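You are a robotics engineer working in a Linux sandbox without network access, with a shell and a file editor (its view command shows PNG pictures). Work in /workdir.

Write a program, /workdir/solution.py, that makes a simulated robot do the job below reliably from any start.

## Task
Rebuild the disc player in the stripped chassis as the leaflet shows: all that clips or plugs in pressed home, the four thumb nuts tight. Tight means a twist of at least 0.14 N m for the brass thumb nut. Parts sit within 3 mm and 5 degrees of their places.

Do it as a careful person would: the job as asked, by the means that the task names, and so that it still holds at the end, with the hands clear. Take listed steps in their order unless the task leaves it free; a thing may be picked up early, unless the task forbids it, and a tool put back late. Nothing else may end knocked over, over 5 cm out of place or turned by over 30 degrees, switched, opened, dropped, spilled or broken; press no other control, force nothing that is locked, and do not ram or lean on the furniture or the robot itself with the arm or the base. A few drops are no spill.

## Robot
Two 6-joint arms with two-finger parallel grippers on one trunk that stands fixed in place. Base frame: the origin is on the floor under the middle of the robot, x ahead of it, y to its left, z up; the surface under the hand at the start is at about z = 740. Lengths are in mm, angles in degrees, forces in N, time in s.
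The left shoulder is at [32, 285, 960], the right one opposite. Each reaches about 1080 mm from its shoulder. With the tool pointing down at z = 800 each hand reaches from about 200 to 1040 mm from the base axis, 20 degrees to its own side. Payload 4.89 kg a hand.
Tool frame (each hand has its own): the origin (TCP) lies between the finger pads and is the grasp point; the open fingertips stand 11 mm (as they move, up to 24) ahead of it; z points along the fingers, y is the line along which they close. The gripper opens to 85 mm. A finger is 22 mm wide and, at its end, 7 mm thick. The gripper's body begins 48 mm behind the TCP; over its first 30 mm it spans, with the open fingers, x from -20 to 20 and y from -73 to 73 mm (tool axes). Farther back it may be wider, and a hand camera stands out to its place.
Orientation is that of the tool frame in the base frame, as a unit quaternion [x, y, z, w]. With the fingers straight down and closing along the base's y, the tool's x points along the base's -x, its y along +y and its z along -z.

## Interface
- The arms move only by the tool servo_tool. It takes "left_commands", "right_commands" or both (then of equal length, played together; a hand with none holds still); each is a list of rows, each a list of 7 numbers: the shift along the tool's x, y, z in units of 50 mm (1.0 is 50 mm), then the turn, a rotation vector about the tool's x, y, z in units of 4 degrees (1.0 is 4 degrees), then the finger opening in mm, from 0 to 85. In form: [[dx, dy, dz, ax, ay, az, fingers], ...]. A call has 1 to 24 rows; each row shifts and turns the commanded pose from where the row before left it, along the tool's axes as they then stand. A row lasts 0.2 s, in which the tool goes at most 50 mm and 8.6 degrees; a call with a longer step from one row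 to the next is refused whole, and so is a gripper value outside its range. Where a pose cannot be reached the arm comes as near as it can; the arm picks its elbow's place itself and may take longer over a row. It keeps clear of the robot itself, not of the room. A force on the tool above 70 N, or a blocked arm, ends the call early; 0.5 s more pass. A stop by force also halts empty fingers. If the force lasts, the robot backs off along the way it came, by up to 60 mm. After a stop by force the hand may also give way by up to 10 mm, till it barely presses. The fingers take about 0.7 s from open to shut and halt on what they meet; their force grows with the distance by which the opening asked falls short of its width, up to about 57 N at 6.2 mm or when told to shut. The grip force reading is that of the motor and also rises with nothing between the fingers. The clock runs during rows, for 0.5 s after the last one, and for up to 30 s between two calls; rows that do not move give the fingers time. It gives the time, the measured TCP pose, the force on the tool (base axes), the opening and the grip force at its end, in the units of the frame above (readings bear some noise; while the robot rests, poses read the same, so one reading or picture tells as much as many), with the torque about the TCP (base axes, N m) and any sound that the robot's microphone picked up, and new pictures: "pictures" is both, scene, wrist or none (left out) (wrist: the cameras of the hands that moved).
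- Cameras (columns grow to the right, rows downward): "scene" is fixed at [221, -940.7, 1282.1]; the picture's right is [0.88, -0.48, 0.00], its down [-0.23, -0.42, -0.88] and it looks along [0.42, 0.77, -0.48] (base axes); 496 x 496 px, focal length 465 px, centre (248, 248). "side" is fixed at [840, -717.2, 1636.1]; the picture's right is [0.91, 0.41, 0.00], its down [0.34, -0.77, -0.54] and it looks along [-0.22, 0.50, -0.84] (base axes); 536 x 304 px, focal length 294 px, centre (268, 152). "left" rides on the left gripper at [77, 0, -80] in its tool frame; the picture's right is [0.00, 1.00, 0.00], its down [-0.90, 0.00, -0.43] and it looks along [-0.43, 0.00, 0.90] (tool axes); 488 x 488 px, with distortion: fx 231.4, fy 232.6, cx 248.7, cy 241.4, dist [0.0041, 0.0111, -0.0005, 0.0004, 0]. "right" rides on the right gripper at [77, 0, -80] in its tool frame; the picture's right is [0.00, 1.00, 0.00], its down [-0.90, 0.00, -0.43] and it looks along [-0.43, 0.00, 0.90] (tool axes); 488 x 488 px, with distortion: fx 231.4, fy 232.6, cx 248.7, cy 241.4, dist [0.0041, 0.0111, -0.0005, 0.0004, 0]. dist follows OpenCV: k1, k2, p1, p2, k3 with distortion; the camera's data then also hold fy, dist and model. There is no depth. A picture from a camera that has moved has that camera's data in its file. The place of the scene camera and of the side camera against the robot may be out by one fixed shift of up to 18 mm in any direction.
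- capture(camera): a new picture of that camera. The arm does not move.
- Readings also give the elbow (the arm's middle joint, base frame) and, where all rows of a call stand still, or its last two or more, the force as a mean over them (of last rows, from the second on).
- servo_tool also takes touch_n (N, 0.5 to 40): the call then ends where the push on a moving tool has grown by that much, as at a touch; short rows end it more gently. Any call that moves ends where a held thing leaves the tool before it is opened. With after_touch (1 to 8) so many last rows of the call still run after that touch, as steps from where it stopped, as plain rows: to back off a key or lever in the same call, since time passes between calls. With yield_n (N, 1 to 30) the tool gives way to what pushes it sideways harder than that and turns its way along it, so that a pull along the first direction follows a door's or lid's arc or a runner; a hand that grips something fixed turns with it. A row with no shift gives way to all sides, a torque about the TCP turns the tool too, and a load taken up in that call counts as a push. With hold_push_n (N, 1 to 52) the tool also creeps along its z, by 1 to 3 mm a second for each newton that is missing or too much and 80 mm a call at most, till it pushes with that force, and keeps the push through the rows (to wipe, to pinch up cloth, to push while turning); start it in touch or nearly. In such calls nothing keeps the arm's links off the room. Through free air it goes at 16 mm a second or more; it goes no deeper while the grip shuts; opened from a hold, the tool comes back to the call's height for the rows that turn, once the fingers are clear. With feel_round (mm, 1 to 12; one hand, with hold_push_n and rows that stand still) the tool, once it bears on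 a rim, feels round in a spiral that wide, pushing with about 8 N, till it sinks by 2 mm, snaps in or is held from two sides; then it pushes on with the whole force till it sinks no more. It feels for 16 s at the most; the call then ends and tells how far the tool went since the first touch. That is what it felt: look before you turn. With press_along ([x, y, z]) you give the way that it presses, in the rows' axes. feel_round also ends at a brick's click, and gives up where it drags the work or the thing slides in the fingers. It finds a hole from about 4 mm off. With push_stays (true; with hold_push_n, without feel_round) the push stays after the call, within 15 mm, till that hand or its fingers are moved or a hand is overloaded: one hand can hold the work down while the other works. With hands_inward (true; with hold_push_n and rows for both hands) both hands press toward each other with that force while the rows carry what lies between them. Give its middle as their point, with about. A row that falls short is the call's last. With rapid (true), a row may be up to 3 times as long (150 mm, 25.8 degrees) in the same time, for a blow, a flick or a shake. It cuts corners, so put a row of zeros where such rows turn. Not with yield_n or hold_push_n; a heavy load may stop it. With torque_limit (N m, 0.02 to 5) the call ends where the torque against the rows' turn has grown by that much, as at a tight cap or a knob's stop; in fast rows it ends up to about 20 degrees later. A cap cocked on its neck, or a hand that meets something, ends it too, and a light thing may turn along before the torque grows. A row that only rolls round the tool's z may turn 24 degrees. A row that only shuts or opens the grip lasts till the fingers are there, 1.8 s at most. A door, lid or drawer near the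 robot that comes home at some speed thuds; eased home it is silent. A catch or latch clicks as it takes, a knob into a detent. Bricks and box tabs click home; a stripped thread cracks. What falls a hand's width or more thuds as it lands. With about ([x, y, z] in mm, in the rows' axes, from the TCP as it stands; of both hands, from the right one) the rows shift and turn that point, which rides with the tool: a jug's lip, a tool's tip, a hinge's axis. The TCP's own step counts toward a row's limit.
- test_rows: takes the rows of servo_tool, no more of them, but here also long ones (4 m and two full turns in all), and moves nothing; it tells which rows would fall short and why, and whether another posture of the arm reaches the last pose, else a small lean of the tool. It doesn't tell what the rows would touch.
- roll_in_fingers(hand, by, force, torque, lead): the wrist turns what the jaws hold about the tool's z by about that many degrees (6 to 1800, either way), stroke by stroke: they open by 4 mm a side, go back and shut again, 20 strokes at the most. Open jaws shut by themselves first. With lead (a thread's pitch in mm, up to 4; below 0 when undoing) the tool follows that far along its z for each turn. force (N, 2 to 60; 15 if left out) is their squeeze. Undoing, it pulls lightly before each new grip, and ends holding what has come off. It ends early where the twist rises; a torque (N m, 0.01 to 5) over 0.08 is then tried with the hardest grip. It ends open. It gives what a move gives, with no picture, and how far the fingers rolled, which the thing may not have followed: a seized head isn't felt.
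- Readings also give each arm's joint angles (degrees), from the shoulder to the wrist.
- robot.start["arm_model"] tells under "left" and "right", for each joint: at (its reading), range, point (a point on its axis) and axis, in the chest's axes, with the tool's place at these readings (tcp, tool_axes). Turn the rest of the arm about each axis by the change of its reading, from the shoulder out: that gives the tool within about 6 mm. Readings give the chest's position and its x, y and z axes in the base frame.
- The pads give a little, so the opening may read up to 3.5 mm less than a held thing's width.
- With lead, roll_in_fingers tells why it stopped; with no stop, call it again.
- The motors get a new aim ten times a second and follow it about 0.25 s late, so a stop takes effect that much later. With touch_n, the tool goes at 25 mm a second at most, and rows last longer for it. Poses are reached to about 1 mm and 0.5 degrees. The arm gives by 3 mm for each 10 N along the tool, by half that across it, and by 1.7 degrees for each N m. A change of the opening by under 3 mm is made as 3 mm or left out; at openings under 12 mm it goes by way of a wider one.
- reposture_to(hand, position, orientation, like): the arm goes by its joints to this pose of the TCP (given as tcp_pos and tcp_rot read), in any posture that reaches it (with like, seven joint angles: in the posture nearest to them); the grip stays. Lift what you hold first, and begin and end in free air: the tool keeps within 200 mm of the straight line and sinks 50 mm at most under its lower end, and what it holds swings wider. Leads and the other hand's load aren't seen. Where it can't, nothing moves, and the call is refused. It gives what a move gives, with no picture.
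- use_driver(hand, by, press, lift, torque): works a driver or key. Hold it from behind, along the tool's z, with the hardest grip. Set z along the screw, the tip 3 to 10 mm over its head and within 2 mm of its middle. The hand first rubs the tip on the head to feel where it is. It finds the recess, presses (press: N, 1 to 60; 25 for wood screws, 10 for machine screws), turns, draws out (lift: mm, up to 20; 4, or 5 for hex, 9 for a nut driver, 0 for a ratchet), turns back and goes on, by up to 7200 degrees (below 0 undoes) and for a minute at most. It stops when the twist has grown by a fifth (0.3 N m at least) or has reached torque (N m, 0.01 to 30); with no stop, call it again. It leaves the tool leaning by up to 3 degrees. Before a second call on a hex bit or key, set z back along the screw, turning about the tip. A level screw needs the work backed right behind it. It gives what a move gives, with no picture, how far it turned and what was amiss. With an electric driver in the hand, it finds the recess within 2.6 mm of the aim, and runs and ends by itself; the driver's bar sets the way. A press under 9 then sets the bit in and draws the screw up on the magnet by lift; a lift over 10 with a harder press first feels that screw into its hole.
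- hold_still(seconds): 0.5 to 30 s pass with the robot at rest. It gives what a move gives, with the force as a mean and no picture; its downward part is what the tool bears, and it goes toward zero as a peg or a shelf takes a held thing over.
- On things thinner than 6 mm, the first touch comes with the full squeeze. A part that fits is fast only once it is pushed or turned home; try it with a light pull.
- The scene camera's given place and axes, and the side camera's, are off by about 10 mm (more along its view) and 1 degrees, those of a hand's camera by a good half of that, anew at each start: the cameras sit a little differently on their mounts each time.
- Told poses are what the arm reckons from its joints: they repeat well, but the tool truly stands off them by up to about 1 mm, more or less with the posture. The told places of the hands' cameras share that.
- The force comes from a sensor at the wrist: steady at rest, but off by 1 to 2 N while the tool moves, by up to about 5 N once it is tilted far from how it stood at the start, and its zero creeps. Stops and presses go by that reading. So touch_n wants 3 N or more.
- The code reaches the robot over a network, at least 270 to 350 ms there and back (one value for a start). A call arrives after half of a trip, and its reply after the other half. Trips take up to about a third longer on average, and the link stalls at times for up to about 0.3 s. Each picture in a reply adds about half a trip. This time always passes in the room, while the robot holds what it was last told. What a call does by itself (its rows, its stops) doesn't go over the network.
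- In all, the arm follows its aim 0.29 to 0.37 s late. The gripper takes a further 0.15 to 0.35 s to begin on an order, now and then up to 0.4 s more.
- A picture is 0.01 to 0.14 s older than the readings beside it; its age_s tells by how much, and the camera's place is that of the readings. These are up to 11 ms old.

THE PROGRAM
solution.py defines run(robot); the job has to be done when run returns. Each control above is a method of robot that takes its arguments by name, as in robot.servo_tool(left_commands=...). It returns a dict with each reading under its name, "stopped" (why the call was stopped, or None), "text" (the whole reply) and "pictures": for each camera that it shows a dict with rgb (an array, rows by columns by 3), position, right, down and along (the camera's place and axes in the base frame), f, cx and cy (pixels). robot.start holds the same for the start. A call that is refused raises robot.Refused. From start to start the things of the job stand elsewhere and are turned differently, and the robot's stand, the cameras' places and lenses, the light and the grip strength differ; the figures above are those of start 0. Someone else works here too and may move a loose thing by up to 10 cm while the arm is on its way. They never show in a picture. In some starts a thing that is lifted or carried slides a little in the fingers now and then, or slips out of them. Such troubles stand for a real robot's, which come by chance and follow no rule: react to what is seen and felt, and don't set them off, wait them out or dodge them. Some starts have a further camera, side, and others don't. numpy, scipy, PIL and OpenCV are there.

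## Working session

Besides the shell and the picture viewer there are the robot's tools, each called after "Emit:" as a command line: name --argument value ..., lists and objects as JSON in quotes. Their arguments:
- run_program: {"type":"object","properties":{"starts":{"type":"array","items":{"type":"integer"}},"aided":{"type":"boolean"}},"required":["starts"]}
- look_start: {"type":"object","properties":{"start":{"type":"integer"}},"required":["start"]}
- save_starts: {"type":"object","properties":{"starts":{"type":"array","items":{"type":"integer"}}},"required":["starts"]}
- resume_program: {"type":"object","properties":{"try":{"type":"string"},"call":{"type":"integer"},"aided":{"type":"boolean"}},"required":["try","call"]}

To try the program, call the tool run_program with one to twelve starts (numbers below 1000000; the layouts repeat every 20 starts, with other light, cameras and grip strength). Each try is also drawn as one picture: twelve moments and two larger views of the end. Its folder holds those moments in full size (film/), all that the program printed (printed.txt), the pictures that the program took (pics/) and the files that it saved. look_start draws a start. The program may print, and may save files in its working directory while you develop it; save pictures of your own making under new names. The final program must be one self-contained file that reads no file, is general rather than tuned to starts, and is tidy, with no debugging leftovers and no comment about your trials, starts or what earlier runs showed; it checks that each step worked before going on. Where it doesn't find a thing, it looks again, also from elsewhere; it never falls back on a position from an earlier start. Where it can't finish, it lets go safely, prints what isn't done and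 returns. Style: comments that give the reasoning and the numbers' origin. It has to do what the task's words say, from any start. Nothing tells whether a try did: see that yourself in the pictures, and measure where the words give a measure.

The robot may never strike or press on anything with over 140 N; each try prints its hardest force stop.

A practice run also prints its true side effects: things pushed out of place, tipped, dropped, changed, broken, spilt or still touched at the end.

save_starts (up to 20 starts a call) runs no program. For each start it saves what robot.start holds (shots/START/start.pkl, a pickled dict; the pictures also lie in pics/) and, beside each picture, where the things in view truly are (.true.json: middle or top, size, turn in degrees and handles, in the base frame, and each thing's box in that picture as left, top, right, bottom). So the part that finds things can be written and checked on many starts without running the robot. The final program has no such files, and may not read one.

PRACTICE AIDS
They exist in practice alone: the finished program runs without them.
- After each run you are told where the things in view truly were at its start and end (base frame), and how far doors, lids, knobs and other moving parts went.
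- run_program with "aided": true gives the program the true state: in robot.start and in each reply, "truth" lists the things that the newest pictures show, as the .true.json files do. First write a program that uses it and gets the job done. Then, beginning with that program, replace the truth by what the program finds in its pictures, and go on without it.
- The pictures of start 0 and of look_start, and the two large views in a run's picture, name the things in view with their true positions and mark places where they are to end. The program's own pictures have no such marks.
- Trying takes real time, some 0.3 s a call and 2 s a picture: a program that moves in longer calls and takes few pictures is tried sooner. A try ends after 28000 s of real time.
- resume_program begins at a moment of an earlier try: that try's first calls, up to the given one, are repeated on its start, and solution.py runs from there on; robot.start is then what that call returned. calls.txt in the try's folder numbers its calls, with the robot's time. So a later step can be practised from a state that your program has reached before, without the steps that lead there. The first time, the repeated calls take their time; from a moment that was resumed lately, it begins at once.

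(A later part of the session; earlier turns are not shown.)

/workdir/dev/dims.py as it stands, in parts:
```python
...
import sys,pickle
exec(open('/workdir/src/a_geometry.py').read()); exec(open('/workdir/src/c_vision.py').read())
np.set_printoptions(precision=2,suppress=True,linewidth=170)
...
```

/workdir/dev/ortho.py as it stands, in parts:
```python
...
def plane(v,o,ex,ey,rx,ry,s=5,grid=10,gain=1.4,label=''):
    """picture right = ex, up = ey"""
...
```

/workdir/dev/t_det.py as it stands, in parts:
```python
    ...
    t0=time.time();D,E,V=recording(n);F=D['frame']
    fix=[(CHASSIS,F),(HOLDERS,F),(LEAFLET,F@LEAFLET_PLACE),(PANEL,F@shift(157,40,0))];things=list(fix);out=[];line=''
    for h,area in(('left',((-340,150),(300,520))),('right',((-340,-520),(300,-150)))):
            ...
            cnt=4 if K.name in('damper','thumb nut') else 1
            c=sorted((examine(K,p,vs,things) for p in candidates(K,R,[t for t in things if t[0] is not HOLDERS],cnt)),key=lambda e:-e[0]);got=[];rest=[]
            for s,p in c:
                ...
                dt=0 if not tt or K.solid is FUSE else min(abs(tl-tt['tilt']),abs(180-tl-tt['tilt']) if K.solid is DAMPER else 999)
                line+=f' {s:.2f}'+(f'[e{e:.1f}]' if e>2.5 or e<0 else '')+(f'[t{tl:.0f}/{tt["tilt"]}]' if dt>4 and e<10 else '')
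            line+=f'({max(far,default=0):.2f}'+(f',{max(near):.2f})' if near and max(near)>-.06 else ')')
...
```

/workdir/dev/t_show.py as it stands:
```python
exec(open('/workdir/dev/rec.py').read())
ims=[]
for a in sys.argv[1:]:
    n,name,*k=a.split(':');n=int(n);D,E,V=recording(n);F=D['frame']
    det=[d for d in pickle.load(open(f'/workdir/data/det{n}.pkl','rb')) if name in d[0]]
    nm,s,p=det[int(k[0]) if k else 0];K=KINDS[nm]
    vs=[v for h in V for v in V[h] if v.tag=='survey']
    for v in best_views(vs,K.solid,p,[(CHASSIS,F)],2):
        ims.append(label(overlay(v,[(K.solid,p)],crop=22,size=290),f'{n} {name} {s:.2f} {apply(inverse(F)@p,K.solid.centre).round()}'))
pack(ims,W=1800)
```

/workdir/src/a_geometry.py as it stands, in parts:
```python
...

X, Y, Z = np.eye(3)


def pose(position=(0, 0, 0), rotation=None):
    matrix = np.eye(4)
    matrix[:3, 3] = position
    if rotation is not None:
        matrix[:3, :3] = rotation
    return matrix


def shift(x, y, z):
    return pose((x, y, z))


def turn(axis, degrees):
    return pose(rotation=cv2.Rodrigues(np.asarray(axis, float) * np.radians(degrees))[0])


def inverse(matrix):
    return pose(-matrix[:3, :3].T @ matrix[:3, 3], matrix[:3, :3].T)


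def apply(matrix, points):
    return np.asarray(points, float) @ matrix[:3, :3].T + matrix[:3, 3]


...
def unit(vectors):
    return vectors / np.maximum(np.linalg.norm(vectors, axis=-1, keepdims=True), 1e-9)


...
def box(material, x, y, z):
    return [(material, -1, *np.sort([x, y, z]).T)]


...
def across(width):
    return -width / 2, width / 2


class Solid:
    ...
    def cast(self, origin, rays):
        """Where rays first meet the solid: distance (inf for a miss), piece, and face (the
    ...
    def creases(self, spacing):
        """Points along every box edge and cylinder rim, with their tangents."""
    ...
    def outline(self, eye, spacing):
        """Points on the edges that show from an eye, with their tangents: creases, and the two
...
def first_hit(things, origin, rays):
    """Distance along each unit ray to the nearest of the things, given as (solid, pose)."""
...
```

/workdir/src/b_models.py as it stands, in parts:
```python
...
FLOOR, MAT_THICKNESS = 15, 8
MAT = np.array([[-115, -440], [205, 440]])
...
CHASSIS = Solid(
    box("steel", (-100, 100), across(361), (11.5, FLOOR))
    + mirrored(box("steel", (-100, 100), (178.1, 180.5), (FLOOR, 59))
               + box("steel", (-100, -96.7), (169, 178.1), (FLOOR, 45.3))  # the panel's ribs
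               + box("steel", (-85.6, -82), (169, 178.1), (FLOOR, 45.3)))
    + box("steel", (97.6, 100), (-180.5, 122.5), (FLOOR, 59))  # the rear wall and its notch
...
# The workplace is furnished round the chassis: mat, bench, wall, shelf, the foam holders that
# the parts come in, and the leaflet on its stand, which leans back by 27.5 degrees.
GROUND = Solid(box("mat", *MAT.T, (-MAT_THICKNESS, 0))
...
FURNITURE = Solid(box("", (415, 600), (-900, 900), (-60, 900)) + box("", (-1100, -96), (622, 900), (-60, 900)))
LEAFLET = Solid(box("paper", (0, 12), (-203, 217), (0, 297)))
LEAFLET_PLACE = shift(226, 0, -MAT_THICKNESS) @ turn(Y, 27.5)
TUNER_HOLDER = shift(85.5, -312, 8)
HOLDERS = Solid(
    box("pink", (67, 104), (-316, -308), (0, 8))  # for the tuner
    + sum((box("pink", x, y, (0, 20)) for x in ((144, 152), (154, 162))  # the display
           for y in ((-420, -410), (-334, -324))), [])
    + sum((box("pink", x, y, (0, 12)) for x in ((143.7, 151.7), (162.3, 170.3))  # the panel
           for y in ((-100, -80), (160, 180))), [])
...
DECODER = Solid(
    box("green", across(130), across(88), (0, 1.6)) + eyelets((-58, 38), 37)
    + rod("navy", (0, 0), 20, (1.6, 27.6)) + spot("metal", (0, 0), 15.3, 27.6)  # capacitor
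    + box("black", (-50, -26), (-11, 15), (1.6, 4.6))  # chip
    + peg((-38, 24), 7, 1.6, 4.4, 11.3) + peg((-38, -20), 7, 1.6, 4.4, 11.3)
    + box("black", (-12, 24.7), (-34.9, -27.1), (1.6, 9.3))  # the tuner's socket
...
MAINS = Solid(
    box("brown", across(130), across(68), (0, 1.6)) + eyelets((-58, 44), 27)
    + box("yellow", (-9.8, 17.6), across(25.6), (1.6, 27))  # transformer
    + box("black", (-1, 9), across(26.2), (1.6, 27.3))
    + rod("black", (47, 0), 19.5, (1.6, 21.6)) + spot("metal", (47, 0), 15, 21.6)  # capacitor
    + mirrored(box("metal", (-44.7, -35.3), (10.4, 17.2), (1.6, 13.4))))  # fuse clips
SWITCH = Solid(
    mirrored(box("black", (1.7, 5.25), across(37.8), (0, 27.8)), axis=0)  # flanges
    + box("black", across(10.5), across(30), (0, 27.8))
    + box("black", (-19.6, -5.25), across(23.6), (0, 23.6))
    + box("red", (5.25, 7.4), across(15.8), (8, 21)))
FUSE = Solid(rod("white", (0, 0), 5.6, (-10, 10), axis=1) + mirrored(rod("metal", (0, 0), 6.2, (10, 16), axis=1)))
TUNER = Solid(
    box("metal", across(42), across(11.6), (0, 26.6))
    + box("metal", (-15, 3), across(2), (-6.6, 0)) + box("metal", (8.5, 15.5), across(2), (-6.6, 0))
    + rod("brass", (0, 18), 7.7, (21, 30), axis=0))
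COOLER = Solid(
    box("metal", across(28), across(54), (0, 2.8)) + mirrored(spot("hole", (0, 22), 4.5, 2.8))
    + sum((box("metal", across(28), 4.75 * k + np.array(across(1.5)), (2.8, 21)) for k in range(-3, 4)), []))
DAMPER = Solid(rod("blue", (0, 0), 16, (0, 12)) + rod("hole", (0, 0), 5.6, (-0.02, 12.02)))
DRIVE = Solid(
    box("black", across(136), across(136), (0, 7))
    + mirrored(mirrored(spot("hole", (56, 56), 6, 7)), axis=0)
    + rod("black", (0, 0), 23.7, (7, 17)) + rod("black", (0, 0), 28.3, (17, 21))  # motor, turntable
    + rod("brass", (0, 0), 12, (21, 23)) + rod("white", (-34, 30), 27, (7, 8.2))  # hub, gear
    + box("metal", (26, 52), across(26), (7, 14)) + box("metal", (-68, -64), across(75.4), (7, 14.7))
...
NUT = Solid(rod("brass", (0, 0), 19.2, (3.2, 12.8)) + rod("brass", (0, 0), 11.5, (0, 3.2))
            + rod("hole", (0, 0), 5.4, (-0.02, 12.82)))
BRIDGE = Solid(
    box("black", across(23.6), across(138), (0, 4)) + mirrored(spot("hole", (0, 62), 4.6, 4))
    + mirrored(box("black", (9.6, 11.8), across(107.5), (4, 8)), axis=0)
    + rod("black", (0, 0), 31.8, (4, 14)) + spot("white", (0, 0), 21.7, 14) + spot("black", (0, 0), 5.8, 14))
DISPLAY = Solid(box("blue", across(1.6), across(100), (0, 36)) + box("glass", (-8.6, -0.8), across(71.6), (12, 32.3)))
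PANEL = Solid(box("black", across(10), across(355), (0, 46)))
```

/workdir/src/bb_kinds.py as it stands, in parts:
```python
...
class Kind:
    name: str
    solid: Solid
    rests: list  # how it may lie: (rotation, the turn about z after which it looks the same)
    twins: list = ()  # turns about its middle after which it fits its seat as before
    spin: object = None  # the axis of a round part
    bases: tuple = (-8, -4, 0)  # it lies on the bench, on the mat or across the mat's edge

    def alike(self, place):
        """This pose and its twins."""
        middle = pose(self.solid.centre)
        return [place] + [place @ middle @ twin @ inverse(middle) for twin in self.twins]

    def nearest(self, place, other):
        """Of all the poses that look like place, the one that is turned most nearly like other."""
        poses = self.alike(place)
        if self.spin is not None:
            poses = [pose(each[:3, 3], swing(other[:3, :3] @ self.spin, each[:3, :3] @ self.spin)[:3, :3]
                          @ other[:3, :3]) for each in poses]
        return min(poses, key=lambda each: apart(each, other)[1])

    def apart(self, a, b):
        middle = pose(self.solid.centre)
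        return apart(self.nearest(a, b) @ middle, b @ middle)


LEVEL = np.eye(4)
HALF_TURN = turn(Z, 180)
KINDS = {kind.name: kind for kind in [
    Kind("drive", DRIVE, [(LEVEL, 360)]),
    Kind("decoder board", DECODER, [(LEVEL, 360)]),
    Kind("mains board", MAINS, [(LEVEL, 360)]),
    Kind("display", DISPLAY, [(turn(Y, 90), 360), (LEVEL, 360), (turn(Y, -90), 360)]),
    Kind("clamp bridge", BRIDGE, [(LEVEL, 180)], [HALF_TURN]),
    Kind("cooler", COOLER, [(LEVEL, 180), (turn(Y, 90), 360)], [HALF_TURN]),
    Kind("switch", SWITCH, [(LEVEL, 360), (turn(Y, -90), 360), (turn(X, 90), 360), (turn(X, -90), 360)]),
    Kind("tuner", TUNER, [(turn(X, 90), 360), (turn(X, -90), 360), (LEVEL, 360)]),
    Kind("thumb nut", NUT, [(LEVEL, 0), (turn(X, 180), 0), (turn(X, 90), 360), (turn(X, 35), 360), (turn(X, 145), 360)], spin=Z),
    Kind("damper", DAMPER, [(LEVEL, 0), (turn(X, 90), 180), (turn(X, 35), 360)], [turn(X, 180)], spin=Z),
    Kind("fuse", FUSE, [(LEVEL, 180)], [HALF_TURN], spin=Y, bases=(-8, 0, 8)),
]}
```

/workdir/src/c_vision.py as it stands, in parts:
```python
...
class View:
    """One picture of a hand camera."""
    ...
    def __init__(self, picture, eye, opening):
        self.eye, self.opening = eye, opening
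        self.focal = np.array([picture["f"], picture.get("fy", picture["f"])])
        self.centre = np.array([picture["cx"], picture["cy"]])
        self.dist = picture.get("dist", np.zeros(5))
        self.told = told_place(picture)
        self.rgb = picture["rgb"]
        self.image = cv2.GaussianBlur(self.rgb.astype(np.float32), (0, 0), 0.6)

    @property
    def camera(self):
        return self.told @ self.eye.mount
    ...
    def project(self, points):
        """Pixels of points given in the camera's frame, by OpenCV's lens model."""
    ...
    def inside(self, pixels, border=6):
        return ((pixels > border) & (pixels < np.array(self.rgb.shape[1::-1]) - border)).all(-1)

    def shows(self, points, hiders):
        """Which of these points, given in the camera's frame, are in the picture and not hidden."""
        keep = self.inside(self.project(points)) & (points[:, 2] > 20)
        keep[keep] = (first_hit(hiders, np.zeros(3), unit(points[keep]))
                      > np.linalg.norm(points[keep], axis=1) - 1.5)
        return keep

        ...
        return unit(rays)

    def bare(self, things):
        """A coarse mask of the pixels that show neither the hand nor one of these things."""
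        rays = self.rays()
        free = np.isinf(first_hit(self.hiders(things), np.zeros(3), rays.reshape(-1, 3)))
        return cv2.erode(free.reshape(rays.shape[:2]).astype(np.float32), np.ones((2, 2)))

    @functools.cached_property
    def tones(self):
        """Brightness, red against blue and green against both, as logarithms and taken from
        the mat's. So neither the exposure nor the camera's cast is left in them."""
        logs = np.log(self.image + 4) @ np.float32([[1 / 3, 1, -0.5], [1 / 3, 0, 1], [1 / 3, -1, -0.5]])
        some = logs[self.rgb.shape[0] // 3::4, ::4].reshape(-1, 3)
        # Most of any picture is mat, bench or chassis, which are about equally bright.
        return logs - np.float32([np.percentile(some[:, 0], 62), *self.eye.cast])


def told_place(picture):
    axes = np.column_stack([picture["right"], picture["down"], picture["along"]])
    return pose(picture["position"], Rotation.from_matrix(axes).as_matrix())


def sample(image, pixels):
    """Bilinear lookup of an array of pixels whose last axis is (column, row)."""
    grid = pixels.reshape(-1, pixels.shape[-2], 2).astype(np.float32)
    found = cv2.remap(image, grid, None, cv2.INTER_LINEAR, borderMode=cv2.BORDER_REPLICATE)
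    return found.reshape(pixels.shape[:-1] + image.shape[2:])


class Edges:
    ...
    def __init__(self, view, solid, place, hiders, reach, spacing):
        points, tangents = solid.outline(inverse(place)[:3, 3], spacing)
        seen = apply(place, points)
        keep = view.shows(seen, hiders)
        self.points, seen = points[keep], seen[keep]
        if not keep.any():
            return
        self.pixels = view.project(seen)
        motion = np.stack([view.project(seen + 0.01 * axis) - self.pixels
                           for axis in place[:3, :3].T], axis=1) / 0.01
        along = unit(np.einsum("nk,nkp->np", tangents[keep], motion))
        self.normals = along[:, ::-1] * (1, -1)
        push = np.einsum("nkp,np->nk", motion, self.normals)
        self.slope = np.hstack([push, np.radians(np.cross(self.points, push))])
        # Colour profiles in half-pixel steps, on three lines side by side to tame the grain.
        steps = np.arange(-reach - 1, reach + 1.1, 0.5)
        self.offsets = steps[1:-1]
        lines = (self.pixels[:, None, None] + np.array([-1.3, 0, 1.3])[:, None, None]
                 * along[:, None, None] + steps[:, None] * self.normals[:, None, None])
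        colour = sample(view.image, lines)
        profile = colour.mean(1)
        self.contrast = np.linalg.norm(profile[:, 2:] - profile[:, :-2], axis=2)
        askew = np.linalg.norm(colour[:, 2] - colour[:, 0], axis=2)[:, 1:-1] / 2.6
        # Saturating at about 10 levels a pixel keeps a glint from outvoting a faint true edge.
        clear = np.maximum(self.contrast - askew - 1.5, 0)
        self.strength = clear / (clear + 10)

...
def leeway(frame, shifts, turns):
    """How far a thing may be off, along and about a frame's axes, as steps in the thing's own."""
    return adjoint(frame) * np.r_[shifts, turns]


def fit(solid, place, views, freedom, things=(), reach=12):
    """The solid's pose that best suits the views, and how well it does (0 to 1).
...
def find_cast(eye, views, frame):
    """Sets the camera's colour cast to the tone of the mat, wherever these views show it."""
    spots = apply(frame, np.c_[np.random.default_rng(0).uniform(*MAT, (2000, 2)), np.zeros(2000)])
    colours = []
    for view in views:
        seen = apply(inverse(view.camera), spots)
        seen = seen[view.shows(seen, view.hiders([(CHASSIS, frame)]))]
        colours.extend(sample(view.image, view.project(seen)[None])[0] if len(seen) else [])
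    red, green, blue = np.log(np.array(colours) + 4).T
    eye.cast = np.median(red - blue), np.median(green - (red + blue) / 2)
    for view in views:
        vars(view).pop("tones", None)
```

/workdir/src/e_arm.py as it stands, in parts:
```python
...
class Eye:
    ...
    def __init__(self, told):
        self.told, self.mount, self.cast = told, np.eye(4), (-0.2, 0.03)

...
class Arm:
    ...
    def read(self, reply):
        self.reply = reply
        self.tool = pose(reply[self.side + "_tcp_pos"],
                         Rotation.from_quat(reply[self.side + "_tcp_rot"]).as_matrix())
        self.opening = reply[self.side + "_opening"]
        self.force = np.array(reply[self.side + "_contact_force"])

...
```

View /workdir/view/a.png

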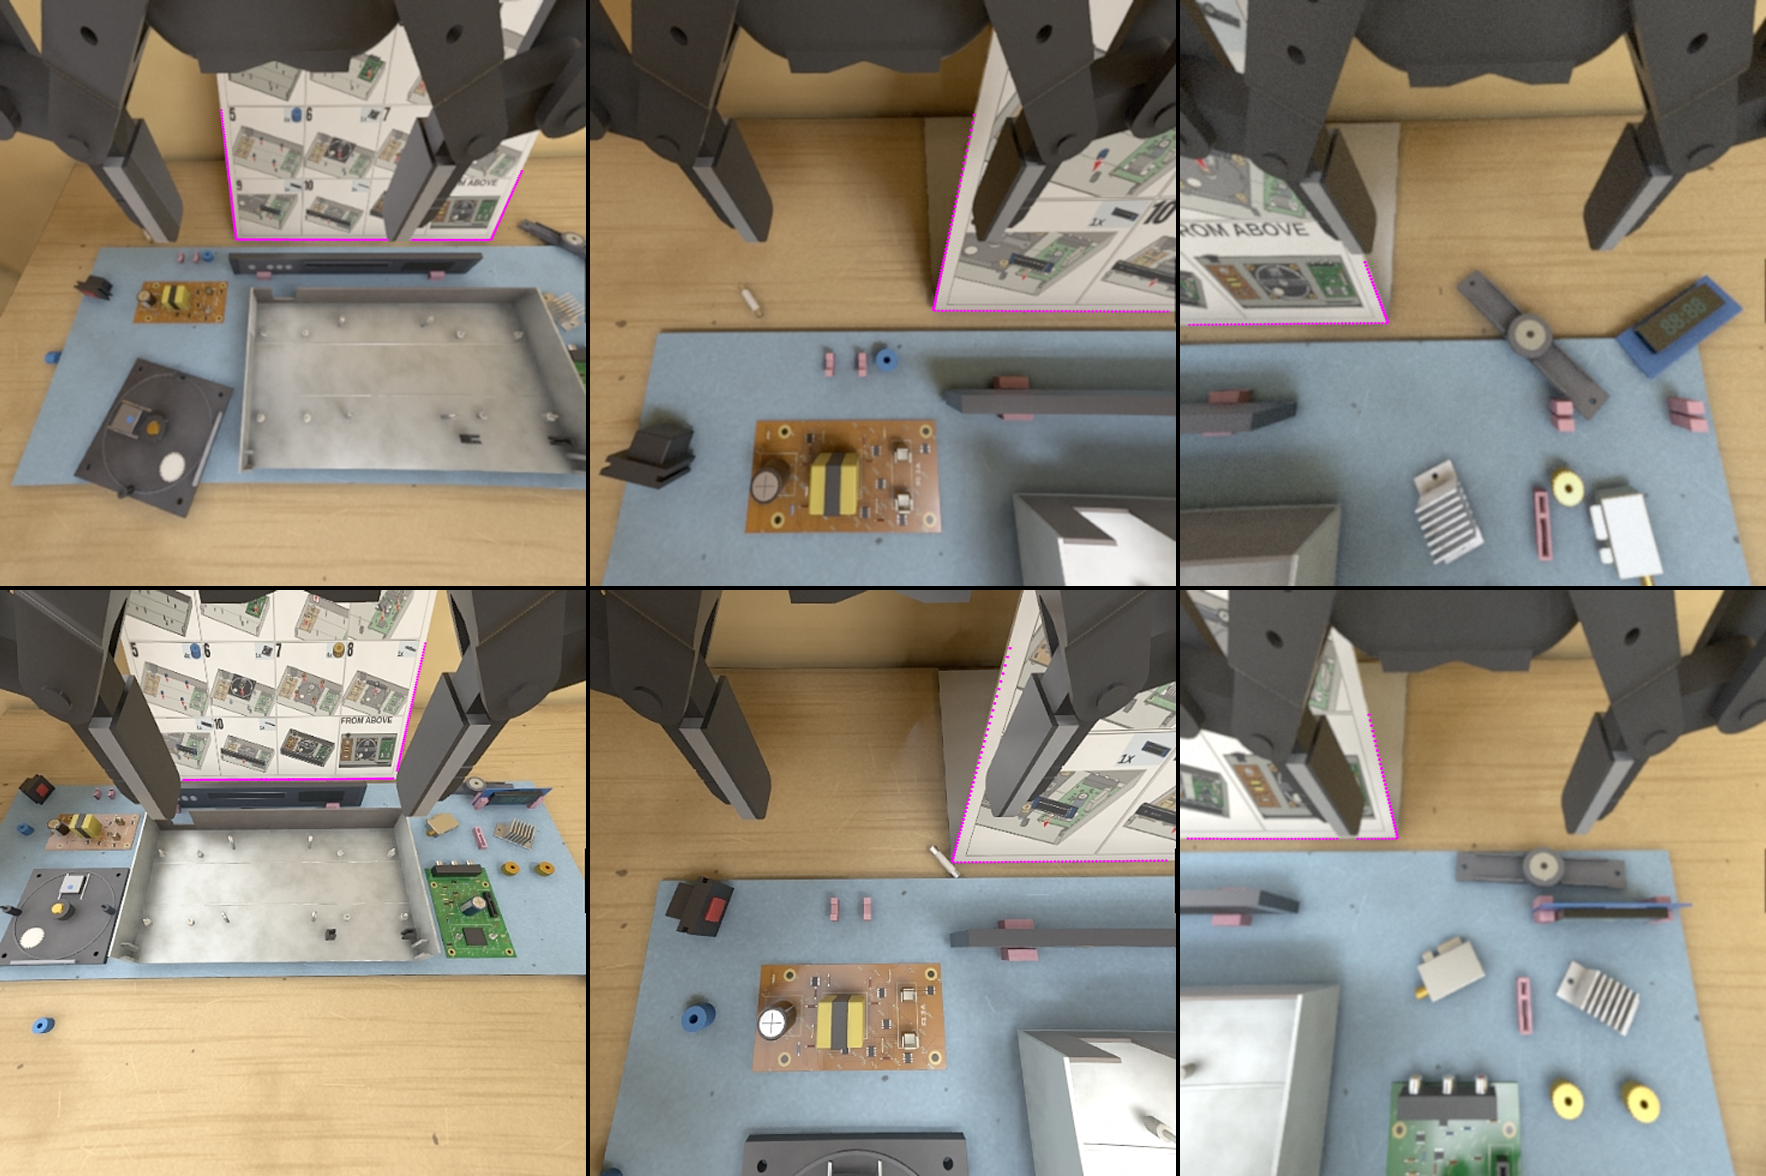

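```bash
cd /workdir && cat > src/d_search.py <<'E'
# ---------------------------------------------------------------------------------------------
# Searching: where on the bench do several pictures agree with a part's outline and colours?
# ---------------------------------------------------------------------------------------------

# Each material's usual tone (see View.tones) and its spread, measured under many lights.
TONES = {
    "mat": ((0, 0.01, 0), (0.25, 0.08, 0.04)), "wood": ((0, 0.81, 0.06), (0.3, 0.16, 0.05)),
    "green": ((-0.5, 0.28, 0.33), (0.35, 0.2, 0.17)), "brown": ((-0.35, 1.1, 0), (0.35, 0.4, 0.07)),
    "yellow": ((0, 1.17, 0.29), (0.4, 0.35, 0.12)), "brass": ((-0.35, 1.45, 0.28), (0.45, 0.45, 0.15)),
    "blue": ((-0.45, -0.5, -0.03), (0.35, 0.22, 0.06)), "black": ((-0.75, 0.25, -0.05), (0.35, 0.14, 0.06)),
    "glass": ((-1.1, 0.25, 0.05), (0.45, 0.4, 0.15)), "metal": ((0.05, 0.4, -0.01), (0.4, 0.25, 0.06)),
    "steel": ((0.15, 0.25, 0), (0.35, 0.12, 0.05)), "white": ((0.35, 0.4, 0), (0.25, 0.17, 0.05)),
    "red": ((-0.8, 1.1, -0.36), (0.45, 0.4, 0.15)), "hole": ((-1.2, 0.3, 0), (0.6, 0.7, 0.15)),
}


def tone_match(tones, material):
    """From -1, where a tone is that of the bare mat or bench, to 1 for the material's."""
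    def likelihood(name):
        mean, width = np.float32(TONES[name])
        return (1 + (((tones - mean) / width) ** 2).sum(-1) / 4) ** -3.5 / width.prod()

    own = likelihood(material)
    return 2 * own / (own + likelihood("mat") + likelihood("wood") + 1.5) - 1


def surface(solid, eye, count, margin=0):
    """Rays from an eye into the solid's box: the points they hit and the material there, and
    the points in the box that the other rays were aimed at."""
    aims = solid.centre + (solid.size + 2 * margin) * np.random.default_rng(0).uniform(-0.5, 0.5, (count, 3))
    depth, piece, _ = solid.cast(eye, unit(aims - eye))
    hit = np.isfinite(depth)
    return eye + unit(aims - eye)[hit] * depth[hit, None], solid.material[piece[hit]], aims[~hit]


def likeness(solid, place, views, things):
    """How well the pictures show the solid's colours at this pose and not round it, -1 to 1.
    Small patches count for more than their share: it is they that tell a part's ends apart."""
    found, around = {}, []
    for view in views:
        local, hiders = inverse(view.camera) @ place, view.hiders(things)
        points, material, beside = surface(solid, inverse(local)[:3, 3], 700, 5)
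        seen, beside = apply(local, points), apply(local, beside)
        shown = view.shows(seen, hiders)
        for name in set(material[shown]) & set(TONES):
            found.setdefault(name, []).extend(tone_match(view.tones(seen[shown & (material == name)]), name))
        beside = beside[view.shows(beside, hiders)]
        if len(beside) and found:
            around.extend(tone_match(view.tones(beside), max(found, key=lambda name: len(found[name]))))
    if not found:
        return 0.0
    own = np.average([np.mean(each) for each in found.values()], weights=[len(each) ** 0.5 for each in found.values()])
    return own - (np.mean(np.maximum(around, 0)) if around else 0)


class Relief:
    """Edges and colours at each cell of a grid over the bench, level by level, as the mean of
    all views that see the cell. What really lies at a level agrees between views; the rest
    smears out. area holds the grid's corners in the frame, whose z is the mat's top."""

    LEVEL, SIDES, RIM = 4, 12, 40  # mm between levels; directions of edges; spare cells all round

    def __init__(self, views, frame, area, things, cell=2):
        self.frame, self.corner, self.cell, self.cache = frame, np.array(area[0], float), cell, {}
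        self.size = tuple(((np.array(area[1]) - area[0]) // cell).astype(int).tolist())
        self.cells = np.dstack(np.meshgrid(*map(np.arange, self.size))) * cell + self.corner
        self.maps = [self.flatten(view, things) for view in views]

    def flatten(self, view, things):
        """A view laid out on the mat's plane: edge direction (doubled, so that its sign drops
        out), tones, and whether the pixel is of use. Also the camera's place over that plane."""
        camera = inverse(self.frame) @ view.camera
        x, y = (start + self.cell * np.arange(-self.RIM, count + self.RIM, 0.5)
                for start, count in zip(self.corner, self.size))
        seen = apply(inverse(camera), np.dstack([*np.meshgrid(x, y), np.zeros((len(y), len(x)))]))
        pixels = view.project(seen)
        usable = sample(view.bare(things), pixels / view.COARSE) * view.inside(pixels, 2) * (seen[..., 2] > 30)
        tones = view.tones(seen)
        gx, gy = (cv2.Sobel(tones, cv2.CV_32F, k, 1 - k) / 8 for k in (1, 0))
        edge = np.dstack([(gx * gx - gy * gy).sum(2), 2 * (gx * gy).sum(2)])
        strength = np.sqrt(np.linalg.norm(edge, axis=2, keepdims=True)) + 1e-6
        edge = cv2.GaussianBlur(edge / (strength * (strength + 0.06)), (0, 0), 1.0)
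        layers = np.dstack([edge, tones, np.ones_like(usable)]) * usable[..., None]
        return np.ascontiguousarray(layers[::2, ::2], np.float32), camera[:3, 3]

    def layer(self, level, what):
        """The evidence, in hundredths, for a material or an edge's direction (a number) at a level."""
        if level not in self.cache:
            stack = []
            for layers, eye in self.maps:
                # A higher plane's picture is the mat's, shrunk toward the point under the camera.
                scale, foot = eye[2] / max(eye[2] - level * self.LEVEL, 1), (eye[:2] - self.corner) / self.cell
                stack.append(cv2.warpAffine(layers, np.c_[scale * np.eye(2), foot * (1 - scale) + self.RIM],
                                            self.size, flags=cv2.INTER_LINEAR | cv2.WARP_INVERSE_MAP))
            stack = np.array(stack)
            total, whole = stack.sum(0), stack[..., 5:] > 0.99
            tones, count = np.sort(np.where(whole, stack[..., 2:5], 9), axis=0), whole.sum(0)[None]
            median = (np.take_along_axis(tones, np.maximum(count - 1, 0) // 2, 0)  # leaves glare out
                      + np.take_along_axis(tones, count // 2, 0))[0] / 2
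            self.cache[level] = total[..., :2] / (total[..., 5:] + 0.5), median, count[0, ..., 0] > 0
        if (level, what) not in self.cache:
            edge, tones, seen = self.cache[level]
            if what in TONES:
                found = tone_match(tones, what) * seen
            else:
                phase = 2 * np.pi * what / self.SIDES
                found = edge @ np.float32([-np.cos(phase), -np.sin(phase)])
            self.cache[level, what] = np.rint(100 * found).astype(np.int16)
        return self.cache[level, what]

    def free(self, things):
        """The cells over which none of these things lies."""
        spots = apply(self.frame, np.insert(self.cells, 2, 15, axis=2)).reshape(-1, 3)
        eye = apply(self.frame, (0, 0, 1e5))
        return np.isinf(first_hit(things, eye, unit(spots - eye))).reshape(self.cells.shape[:2])

    def matches(self, solid, rest, period, stances, count):
        """The best poses of a solid that rests so, as (score, pose); it looks the same again
        after turning by period degrees. Each stance is a lean, the height of the solid's lowest
        point, and a mask of the cells where it may lie like that."""
        rest = rest @ pose(-solid.centre)
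        points, tangents, patches, materials = template(solid, rest)
        spots, hull = np.vstack([points, patches]), apply(rest, solid.creases(3)[0])
        steps = int(np.radians(period) * np.linalg.norm(spots[:, :2], axis=1).max() / self.cell / 1.3)
        (width, height), found = self.size, []
        for lean, base, mask in stances:
            left, top, columns, rows = cv2.boundingRect(mask.astype(np.uint8))
            for yaw in np.linspace(0, period, max(steps, 1), endpoint=False) if rows else ():
                turned = lean @ turn(Z, yaw)
                turned[2, 3] = base - (hull @ turned[2, :3]).min()
                cells = np.rint(apply(turned, spots) / (self.cell, self.cell, self.LEVEL)) + (left, top, 0)
                sides = np.rint(np.arctan2(tangents @ turned[1, :3], tangents @ turned[0, :3]) / np.pi * self.SIDES)
                score = np.where(mask[top:top + rows, left:left + columns], 0, -15000).astype(np.int16)
                for (i, j, level), what in zip(cells.astype(int).tolist(), (sides % self.SIDES).tolist() + materials):
                    if -columns < i < width and -rows < j < height:
                        source = self.layer(level, what)[max(j, 0):j + rows, max(i, 0):i + columns]
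                        score[max(-j, 0):, max(-i, 0):][:source.shape[0], :source.shape[1]] += source
                for _ in range(count):
                    _, best, _, (i, j) = cv2.minMaxLoc(score)
                    found.append((best / 100 / len(points),
                                  self.frame @ shift(*self.cells[top + j, left + i], 0) @ turned @ rest))
                    cv2.circle(score, (i, j), int(12 / self.cell), -15000, -1)
        return found


def template(solid, rest):
    """What shows from straight above: edge points with their tangents, and patches of colour."""
    random, eye = np.random.default_rng(0), apply(inverse(rest), (0.1, 0.2, 2000))
    points, tangents = solid.outline(eye, 1.5)
    few = np.resize(random.permutation(len(points)), 100)
    patches, material, _ = surface(solid, eye, 1500)
    groups = [np.flatnonzero(material == name) for name in TONES]
    shares = np.sqrt([len(group) for group in groups])
    some = np.concatenate([group[:round(22 * share / shares.sum())] for group, share in zip(groups, shares)])
    return (apply(rest, points[few]), tangents[few] @ rest[:3, :3].T,
            apply(rest, patches[some]), material[some].tolist())


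def best_views(views, solid, place, things, count):
    """The views that show most of the solid, and largest."""
    spots = apply(place, solid.centre + solid.size * np.random.default_rng(0).uniform(-0.4, 0.4, (24, 3)))
    ranked = []
    for view in views:
        seen = apply(inverse(view.camera), spots)
        ranked.append(view.shows(seen, view.hiders(things)).mean() / np.linalg.norm(seen.mean(0)))
    return [views[k] for k in np.argsort(ranked)[::-1][:count] if ranked[k] > 0.3 * max(ranked)]


def upright_at(solid, place):
    """A frame at the solid's middle with the base's axes, as seen from the solid's own."""
    return inverse(place) @ pose(apply(place, solid.centre))


def examine(kind, place, views, things):
    """Fits a rough pose to the views. Returns how much it then looks like the part, and the pose."""
    views, lean = best_views(views, kind.solid, place, things, 5), min(10, 400 / kind.solid.extent)
    for _ in range(2):
        freedom = leeway(upright_at(kind.solid, place), (2, 2, 2), (lean, lean, lean / 2))
        place, worth = fit(kind.solid, place, views, freedom, things, reach=9)
    return worth + 0.3 * likeness(kind.solid, place, views, things), place


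def candidates(kind, relief, things, count):
    """Rough poses of a kind of part: a list for each of a few spots, the likeliest first."""
    free, solid = relief.free(things), kind.solid
    stances = [(LEVEL, base, free) for base in kind.bases]
    for (axis, end), degrees in itertools.product(np.ndindex(2, 2), kind.leans):
        # Across the mat's edge a part leans down to the bench.
        outward = (2 * end - 1) * (relief.cells[..., axis] - MAT[end, axis])
        stances.append((turn(np.cross(Z, np.eye(3)[axis]), (2 * end - 1) * degrees), -MAT_THICKNESS,
                        free & (outward > -4) & (outward < min(solid.extent, 30) + 2)))
    found = []
    for rotation, period in kind.rests:
        found += relief.matches(solid, rotation, period, stances, count + 1)
    found.sort(key=lambda each: -each[0])
    spots, middles = [], np.zeros((0, 3))
    for score, place in found[:1500]:
        gaps = np.linalg.norm(middles - apply(place, solid.centre), axis=1)
        if not len(gaps) or gaps.min() > max(12, 0.6 * solid.extent):
            if len(spots) < count + 2 and score > 0.1:
                spots.append([(score, place)])
                middles = np.vstack([middles, apply(place, solid.centre)])
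        else:
            spot = spots[gaps.argmin()]
            if len(spot) < 4 and score > 0.75 * spot[0][0] and all(kind.apart(place, other)[1] > 22 for _, other in spot):
                spot.append((score, place))
    return [[place for _, place in spot] for spot in spots]
E
python - <<'E'
s=open('/workdir/src/c_vision.py').read()
s=s.replace('''        self.rgb = picture["rgb"]
        self.image = cv2.GaussianBlur(self.rgb.astype(np.float32), (0, 0), 0.6)
''','''        self.rgb = picture["rgb"]
        self.smooth = cv2.GaussianBlur(self.rgb.astype(np.uint16) * 256, (0, 0), 0.6)
        # Most of any picture is mat, bench or chassis, which are about equally bright.
        self.brightness = np.percentile(np.log(self.rgb[len(self.rgb) // 3::4, ::4] + 4.0).mean(2), 62)
''')
a=s.index("    @functools.cached_property\n    def tones");b=s.index("def told_place")
s=s[:a]+'''    def colours(self, pixels):
        return sample(self.smooth, pixels) / np.float32(256)

    def tones(self, points):
        """At points given in the camera's frame: brightness, red against blue and green against
        both, as logarithms and taken from the mat's, so that exposure and cast drop out."""
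        mix = np.float32([[1 / 3, 1, -0.5], [1 / 3, 0, 1], [1 / 3, -1, -0.5]])
        return np.log(self.colours(self.project(points)) + 4) @ mix - np.float32([self.brightness, *self.eye.cast])


'''+s[b:]
s=s.replace("colour = sample(view.image, lines)","colour = view.colours(lines)")
a=s.index("    colours = []\n    for view in views:")
s=s[:a]+'''    tones = []
    for view in views:
        seen = apply(inverse(view.camera), spots)
        seen = seen[view.shows(seen, view.hiders([(CHASSIS, frame)]))]
        tones.extend(view.tones(seen) if len(seen) else [])
    eye.cast = eye.cast + np.median(tones, axis=0)[1:]


def find_leaflet(views, frame):
    """The leaflet stands behind the mat; it is wanted only so as to keep clear of it."""
    tries = []
    for x, y in itertools.product((215, 235), (0, -25, 25)):
        place = frame @ shift(x, y, -3) @ turn(Y, 30)
        for reach in (20, 8):
            place, worth = fit(SHEET, place, views, leeway(LEVEL, (5, 7, 2), (0.1, 1, 0.5)), [(CHASSIS, frame)], reach)
        tries.append((worth, place))
        if worth > 0.5:
            break
    return max(tries, key=lambda each: each[0])
'''
open('/workdir/src/c_vision.py','w').write(s)
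s=open('/workdir/src/e_arm.py').read()
s=s.replace("np.eye(4), (-0.2, 0.03)","np.eye(4), np.array([-0.2, 0.03])");open('/workdir/src/e_arm.py','w').write(s)
s=open('/workdir/src/b_models.py').read()
a=s.index("LEAFLET = Solid");b=s.index("TUNER_HOLDER")
s=s[:a]+'''SHEET = Solid(box("paper", (0, 0.3), across(420), (0, 297)))
LEAFLET = Solid(box("paper", (-1, 12), across(422), (-6, 300)) + box("paper", (12, 150), across(422), (-6, 200)))
LEAFLET_PLACE = shift(220, 0, -3) @ turn(Y, 30)
'''+s[b:]
s=s.replace("leans back by 27.5 degrees","is an A3 sheet that leans back")
open('/workdir/src/b_models.py','w').write(s)
s=open('/workdir/src/a_geometry.py').read()
s=s.replace("X, Y, Z = np.eye(3)\n","X, Y, Z = np.eye(3)\nLEVEL = np.eye(4)\n");open('/workdir/src/a_geometry.py','w').write(s)
s=open('/workdir/src/bb_kinds.py').read()
s=s.replace("LEVEL = np.eye(4)\n","").replace("    bases: tuple = (-8, -4, 0)  # it lies on the bench, on the mat or across the mat's edge\n","    leans: tuple = ()  # by how much it may lean across the mat's edge\n    bases: tuple = (-8, 0)  # it lies on the bench or on the mat\n")
a=s.index("KINDS =")
s=s[:a]+'''KINDS = {kind.name: kind for kind in [
    Kind("drive", DRIVE, [(LEVEL, 360)]),
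    Kind("decoder board", DECODER, [(LEVEL, 360)]),
    Kind("mains board", MAINS, [(LEVEL, 360)]),
    Kind("display", DISPLAY, [(turn(Y, 90), 360), (LEVEL, 360), (turn(Y, -90), 360)], leans=(10,)),
    Kind("clamp bridge", BRIDGE, [(LEVEL, 180)], [HALF_TURN], leans=(8, 18, 30)),
    Kind("cooler", COOLER, [(LEVEL, 180), (turn(Y, 90), 360)], [HALF_TURN], leans=(18,)),
    Kind("switch", SWITCH, [(LEVEL, 360), (turn(Y, -90), 360), (turn(X, 90), 360), (turn(X, -90), 360)], leans=(20,)),
    Kind("tuner", TUNER, [(turn(X, 90), 360), (turn(X, -90), 360), (LEVEL, 360)], leans=(15,)),
    Kind("thumb nut", NUT, [(LEVEL, 0), (turn(X, 180), 0), (turn(X, 90), 360)], spin=Z, leans=(22, 42)),
    Kind("damper", DAMPER, [(LEVEL, 0), (turn(X, 90), 180)], [turn(X, 180)], spin=Z, leans=(22, 42)),
    Kind("fuse", FUSE, [(LEVEL, 180)], [HALF_TURN], spin=Y, leans=(15,), bases=(-8, 0, 8)),
]}
'''
open('/workdir/src/bb_kinds.py','w').write(s)
s=open('/workdir/dev/t_det.py').read()
s=s.replace("fix=[(CHASSIS,F),(HOLDERS,F),(LEAFLET,F@LEAFLET_PLACE),(PANEL,F@shift(157,40,0))];things=list(fix);out=[];line=''","w,LP=find_leaflet([v for h in V for v in V[h] if v.tag in('over','survey') and (v.tag=='over' or (v.camera[0,3]>F[0,3] and abs(v.camera[1,3]-F[1,3])<330))],F);fix=[(CHASSIS,F),(LEAFLET,LP),(PANEL,F@shift(157,40,0))];things=fix+[(HOLDERS,F)];out=[];line=f'L{w:.2f}{(inverse(F)@LP)[:2,3].round()}'")
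s=s.replace("c=sorted((examine(K,p,vs,things) for p in candidates(K,R,[t for t in things if t[0] is not HOLDERS],cnt)),key=lambda e:-e[0])","c=sorted((examine(K,p,vs,things) for spot in candidates(K,R,[t for t in things if t[0] is not HOLDERS],cnt) for p in spot),key=lambda e:-e[0])")
s=s.replace("if e>2.5 or e<0 else ''","if 40>e>2.5 or (e>40 and K.solid is not NUT) else ''")
open('/workdir/dev/t_det.py','w').write(s)
E
export OMP_NUM_THREADS=1 OPENBLAS_NUM_THREADS=1; (python dev/t_det.py 20 21 22 23 24 25 26 27 28 29 > /tmp/d1 2>&1 &  python dev/t_det.py 30 31 32 33 34 35 36 37 38 39 >/tmp/d2 2>&1; wait); cat /tmp/d1 /tmp/d2
```

```text
20 24 L0.73[221.  10.] driv 0.54(0.00) main 0.47(0.00) swit 0.57(0.14) damp 0.68 0.66[t7/0] 0.60 0.54(-0.11) fuse 0.32(0.09) deco 0.56(-0.03) disp 0.58(0.19) brid 0.48(-0.06) cool 0.55(0.04) tune 0.49(-0.01) nut 0.49 0.45 0.45 0.44(-0.02)
21 23 L0.70[219.  -1.] driv 0.74(0.00) main 0.56(0.00) swit 0.71(0.26) damp 0.73[t5/0] 0.70 0.69 0.64(0.00) fuse 0.49(0.03) deco 0.61(0.00) disp 0.72(0.25) brid 0.59(-0.02) cool 0.63(0.11) tune 0.57(-0.05) nut 0.63 0.58 0.58 0.58(0.17)
22 25 L0.66[219.   1.] driv 0.58(0.00) main 0.40(0.00) swit 0.47(0.14) damp 0.66 0.66 0.56 0.54(0.01) fuse 0.45(0.02) deco 0.72(0.00) disp 0.83(0.27) brid 0.71(-0.14) cool 0.75(-0.05) tune 0.57(0.04) nut 0.76 0.74 0.70 0.67(0.04)
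23 23 L0.67[218.  -1.] driv 0.60(0.00) main 0.50(0.00) swit 0.51(0.27) damp 0.68 0.67 0.66 0.57(0.10) fuse 0.60(0.12) deco 0.59(0.00) disp 0.70(0.22) brid 0.60(-0.02) cool 0.50(0.09) tune 0.46(-0.04) nut 0.55 0.51 0.50 0.49(0.07)
24 23 L0.72[219.  -1.] driv 0.59(0.00) main 0.48(0.00) swit 0.51(0.14) damp 0.76 0.68 0.54 0.37[e3.4][t80/37](0.22,-0.01) fuse 0.54(0.11) deco 0.68(0.00) disp 0.72(0.26) brid 0.61(0.08) cool 0.61(-0.01) tune 0.47(-0.05) nut 0.61 0.57 0.55 0.52(0.06)
25 24 L0.73[219.  -0.] driv 0.61(0.00) main 0.55(0.00) swit 0.60(0.27) damp 0.87 0.76 0.68 0.67(0.22) fuse 0.62(0.08) deco 0.60(-0.03) disp 0.66(0.22) brid 0.55(0.00) cool 0.49(0.05) tune 0.46(-0.02) nut 0.53 0.51 0.51 0.51(0.03)
26 24 L0.56[226. -10.] driv 0.57(0.00) main 0.47(0.00) swit 0.47(0.08) damp 0.68[t4/0] 0.60 0.55[t83/90] 0.54[t85/90](0.00) fuse 0.48(0.07) deco 0.67(0.00) disp 0.69(0.24) brid 0.70(0.22) cool 0.65(0.05) tune 0.62(0.08) nut 0.62 0.59 0.56 0.54(0.08)
27 20 L0.72[217.  -2.] driv 0.59(0.00) main 0.49(0.00) swit 0.45(0.21) damp 0.73 0.71 0.68 0.66(0.00) fuse 0.48(0.13) deco 0.65(0.00) disp 0.70(0.25) brid 0.64(0.04) cool 0.62(-0.08) tune 0.51(0.08) nut 0.66 0.64 0.61 0.60(0.01)
28 22 L0.66[219.   0.] driv 0.61(0.00) main 0.48(0.00) swit 0.39(0.18) damp 0.71 0.70 0.67 0.63(0.00) fuse 0.35(0.09) deco 0.64(0.00) disp 0.68(0.23) brid 0.61(-0.00) cool 0.61(0.02) tune 0.49(0.01) nut 0.61 0.60 0.60 0.28[t7/90](-0.09,-0.01)
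29 23 L0.52[228.   4.] driv 0.54(0.00) main 0.47(0.00) swit 0.53(0.14) damp 0.61 0.61 0.58 0.51[t99/90](0.34) fuse 0.46(0.09) deco 0.63(-0.04) disp 0.66(0.24) brid 0.67(0.20) cool 0.63(0.23) tune 0.38(0.27) nut 0.57 0.56 0.56 0.54(0.09)
30 24 L0.62[223.  10.] driv 0.57(0.00) main 0.51(0.00) swit 0.59(0.06) damp 0.82 0.68 0.66 0.61(-0.13) fuse 0.58(0.07) deco 0.73(0.00) disp 0.80(0.26) brid 0.61(0.06) cool 0.66(0.03) tune 0.64(0.26) nut 0.73 0.65 0.65 0.63(0.08)
31 23 L0.67[219.  -1.] driv 0.69(0.00) main 0.57(0.00) swit 0.61(0.15) damp 0.73 0.73 0.60 0.56(-0.02) fuse 0.52(0.09) deco 0.55(0.00) disp 0.58(0.21) brid 0.57(0.01) cool 0.54(-0.02) tune 0.38(-0.06) nut 0.51 0.51 0.49 0.48(0.07)
32 24 L0.75[218.   0.] driv 0.72(0.00) main 0.52(0.00) swit 0.59(0.00) damp 0.81 0.81 0.68 0.60(0.21) fuse 0.69(0.04) deco 0.69(0.00) disp 0.72(0.27) brid 0.69(0.02) cool 0.73(-0.06) tune 0.58(-0.00) nut 0.73 0.69 0.63 0.63(0.12)
33 22 L0.70[223. -23.] driv 0.68(0.00) main 0.56(0.00) swit 0.62(0.17) damp 0.75 0.74 0.71 0.70(0.00) fuse 0.64(0.07) deco 0.65(0.00) disp 0.68(0.20) brid 0.70(0.21) cool 0.65(0.30) tune 0.38(0.01) nut 0.59 0.58 0.58 0.55(-0.01)
34 26 L0.72[223.  27.] driv 0.71(0.00) main 0.45(0.00) swit 0.45(0.09) damp 0.71 0.68 0.66 0.64[e6.6](0.00) fuse 0.63(0.08) deco 0.67(0.00) disp 0.73(0.22) brid 0.54(0.00) cool 0.67(0.02) tune 0.54(-0.01) nut 0.68 0.64 0.64 0.63(-0.00)
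35 23 L0.68[219.  -0.] driv 0.66(0.00) main 0.51(0.00) swit 0.62(0.29) damp 0.75 0.70 0.69 0.68(0.13) fuse 0.61(0.16) deco 0.60(0.00) disp 0.48(0.25) brid 0.56(0.05) cool 0.57(0.00) tune 0.59(-0.07) nut 0.58 0.56 0.54 0.52(0.08)
36 23 L0.66[218.  -1.] driv 0.74(0.00) main 0.59(0.00) swit 0.65(0.17) damp 0.84 0.83 0.75 0.73(-0.05) fuse 0.10[e337.1](0.09) deco 0.60(0.00) disp 0.53(0.23) brid 0.53(-0.01) cool 0.54(0.06) tune 0.52(-0.03) nut 0.59 0.56 0.55 0.46(0.03)
37 21 L0.70[219.  -0.] driv 0.67(0.00) main 0.48(0.00) swit 0.39(0.05) damp 0.78 0.67 0.62 0.61(-0.17) fuse 0.54(0.07) deco 0.60(0.00) disp 0.71(0.21) brid 0.66(-0.02) cool 0.67(-0.10) tune 0.49(-0.02) nut 0.59 0.57 0.56 0.54(-0.00)
38 23 L0.68[227.  -1.] driv 0.65(0.00) main 0.53(0.00) swit 0.64(0.23) damp 0.69 0.68 0.65 0.38[e2.7][t84/41](0.00) fuse 0.59[e2.5](0.03) deco 0.67(0.00) disp 0.78(0.27) brid 0.64(0.01) cool 0.58(-0.05) tune 0.55(-0.04) nut 0.66 0.58 0.55 0.24[e3.4][t15/90](0.11,-0.01)
39 24 L0.68[219.  -0.] driv 0.77(0.00) main 0.63(0.00) swit 0.70(0.21) damp 0.76 0.74 0.74 0.72(0.03) fuse 0.53(0.03) deco 0.56(0.00) disp 0.73(0.24) brid 0.53(-0.05) cool 0.57(-0.04) tune 0.56(-0.03) nut 0.52 0.52 0.49 0.49(0.10)
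```

```bash
cd /workdir && sed -i 's/\[(CHASSIS,F)\],2):/[(CHASSIS,F)],4):/' dev/t_show.py && python dev/t_show.py 24:damper:3 38:damper:3 28:nut:3 38:nut:3 36:nut:3 26:damper:2
```

```text
(no output)
```

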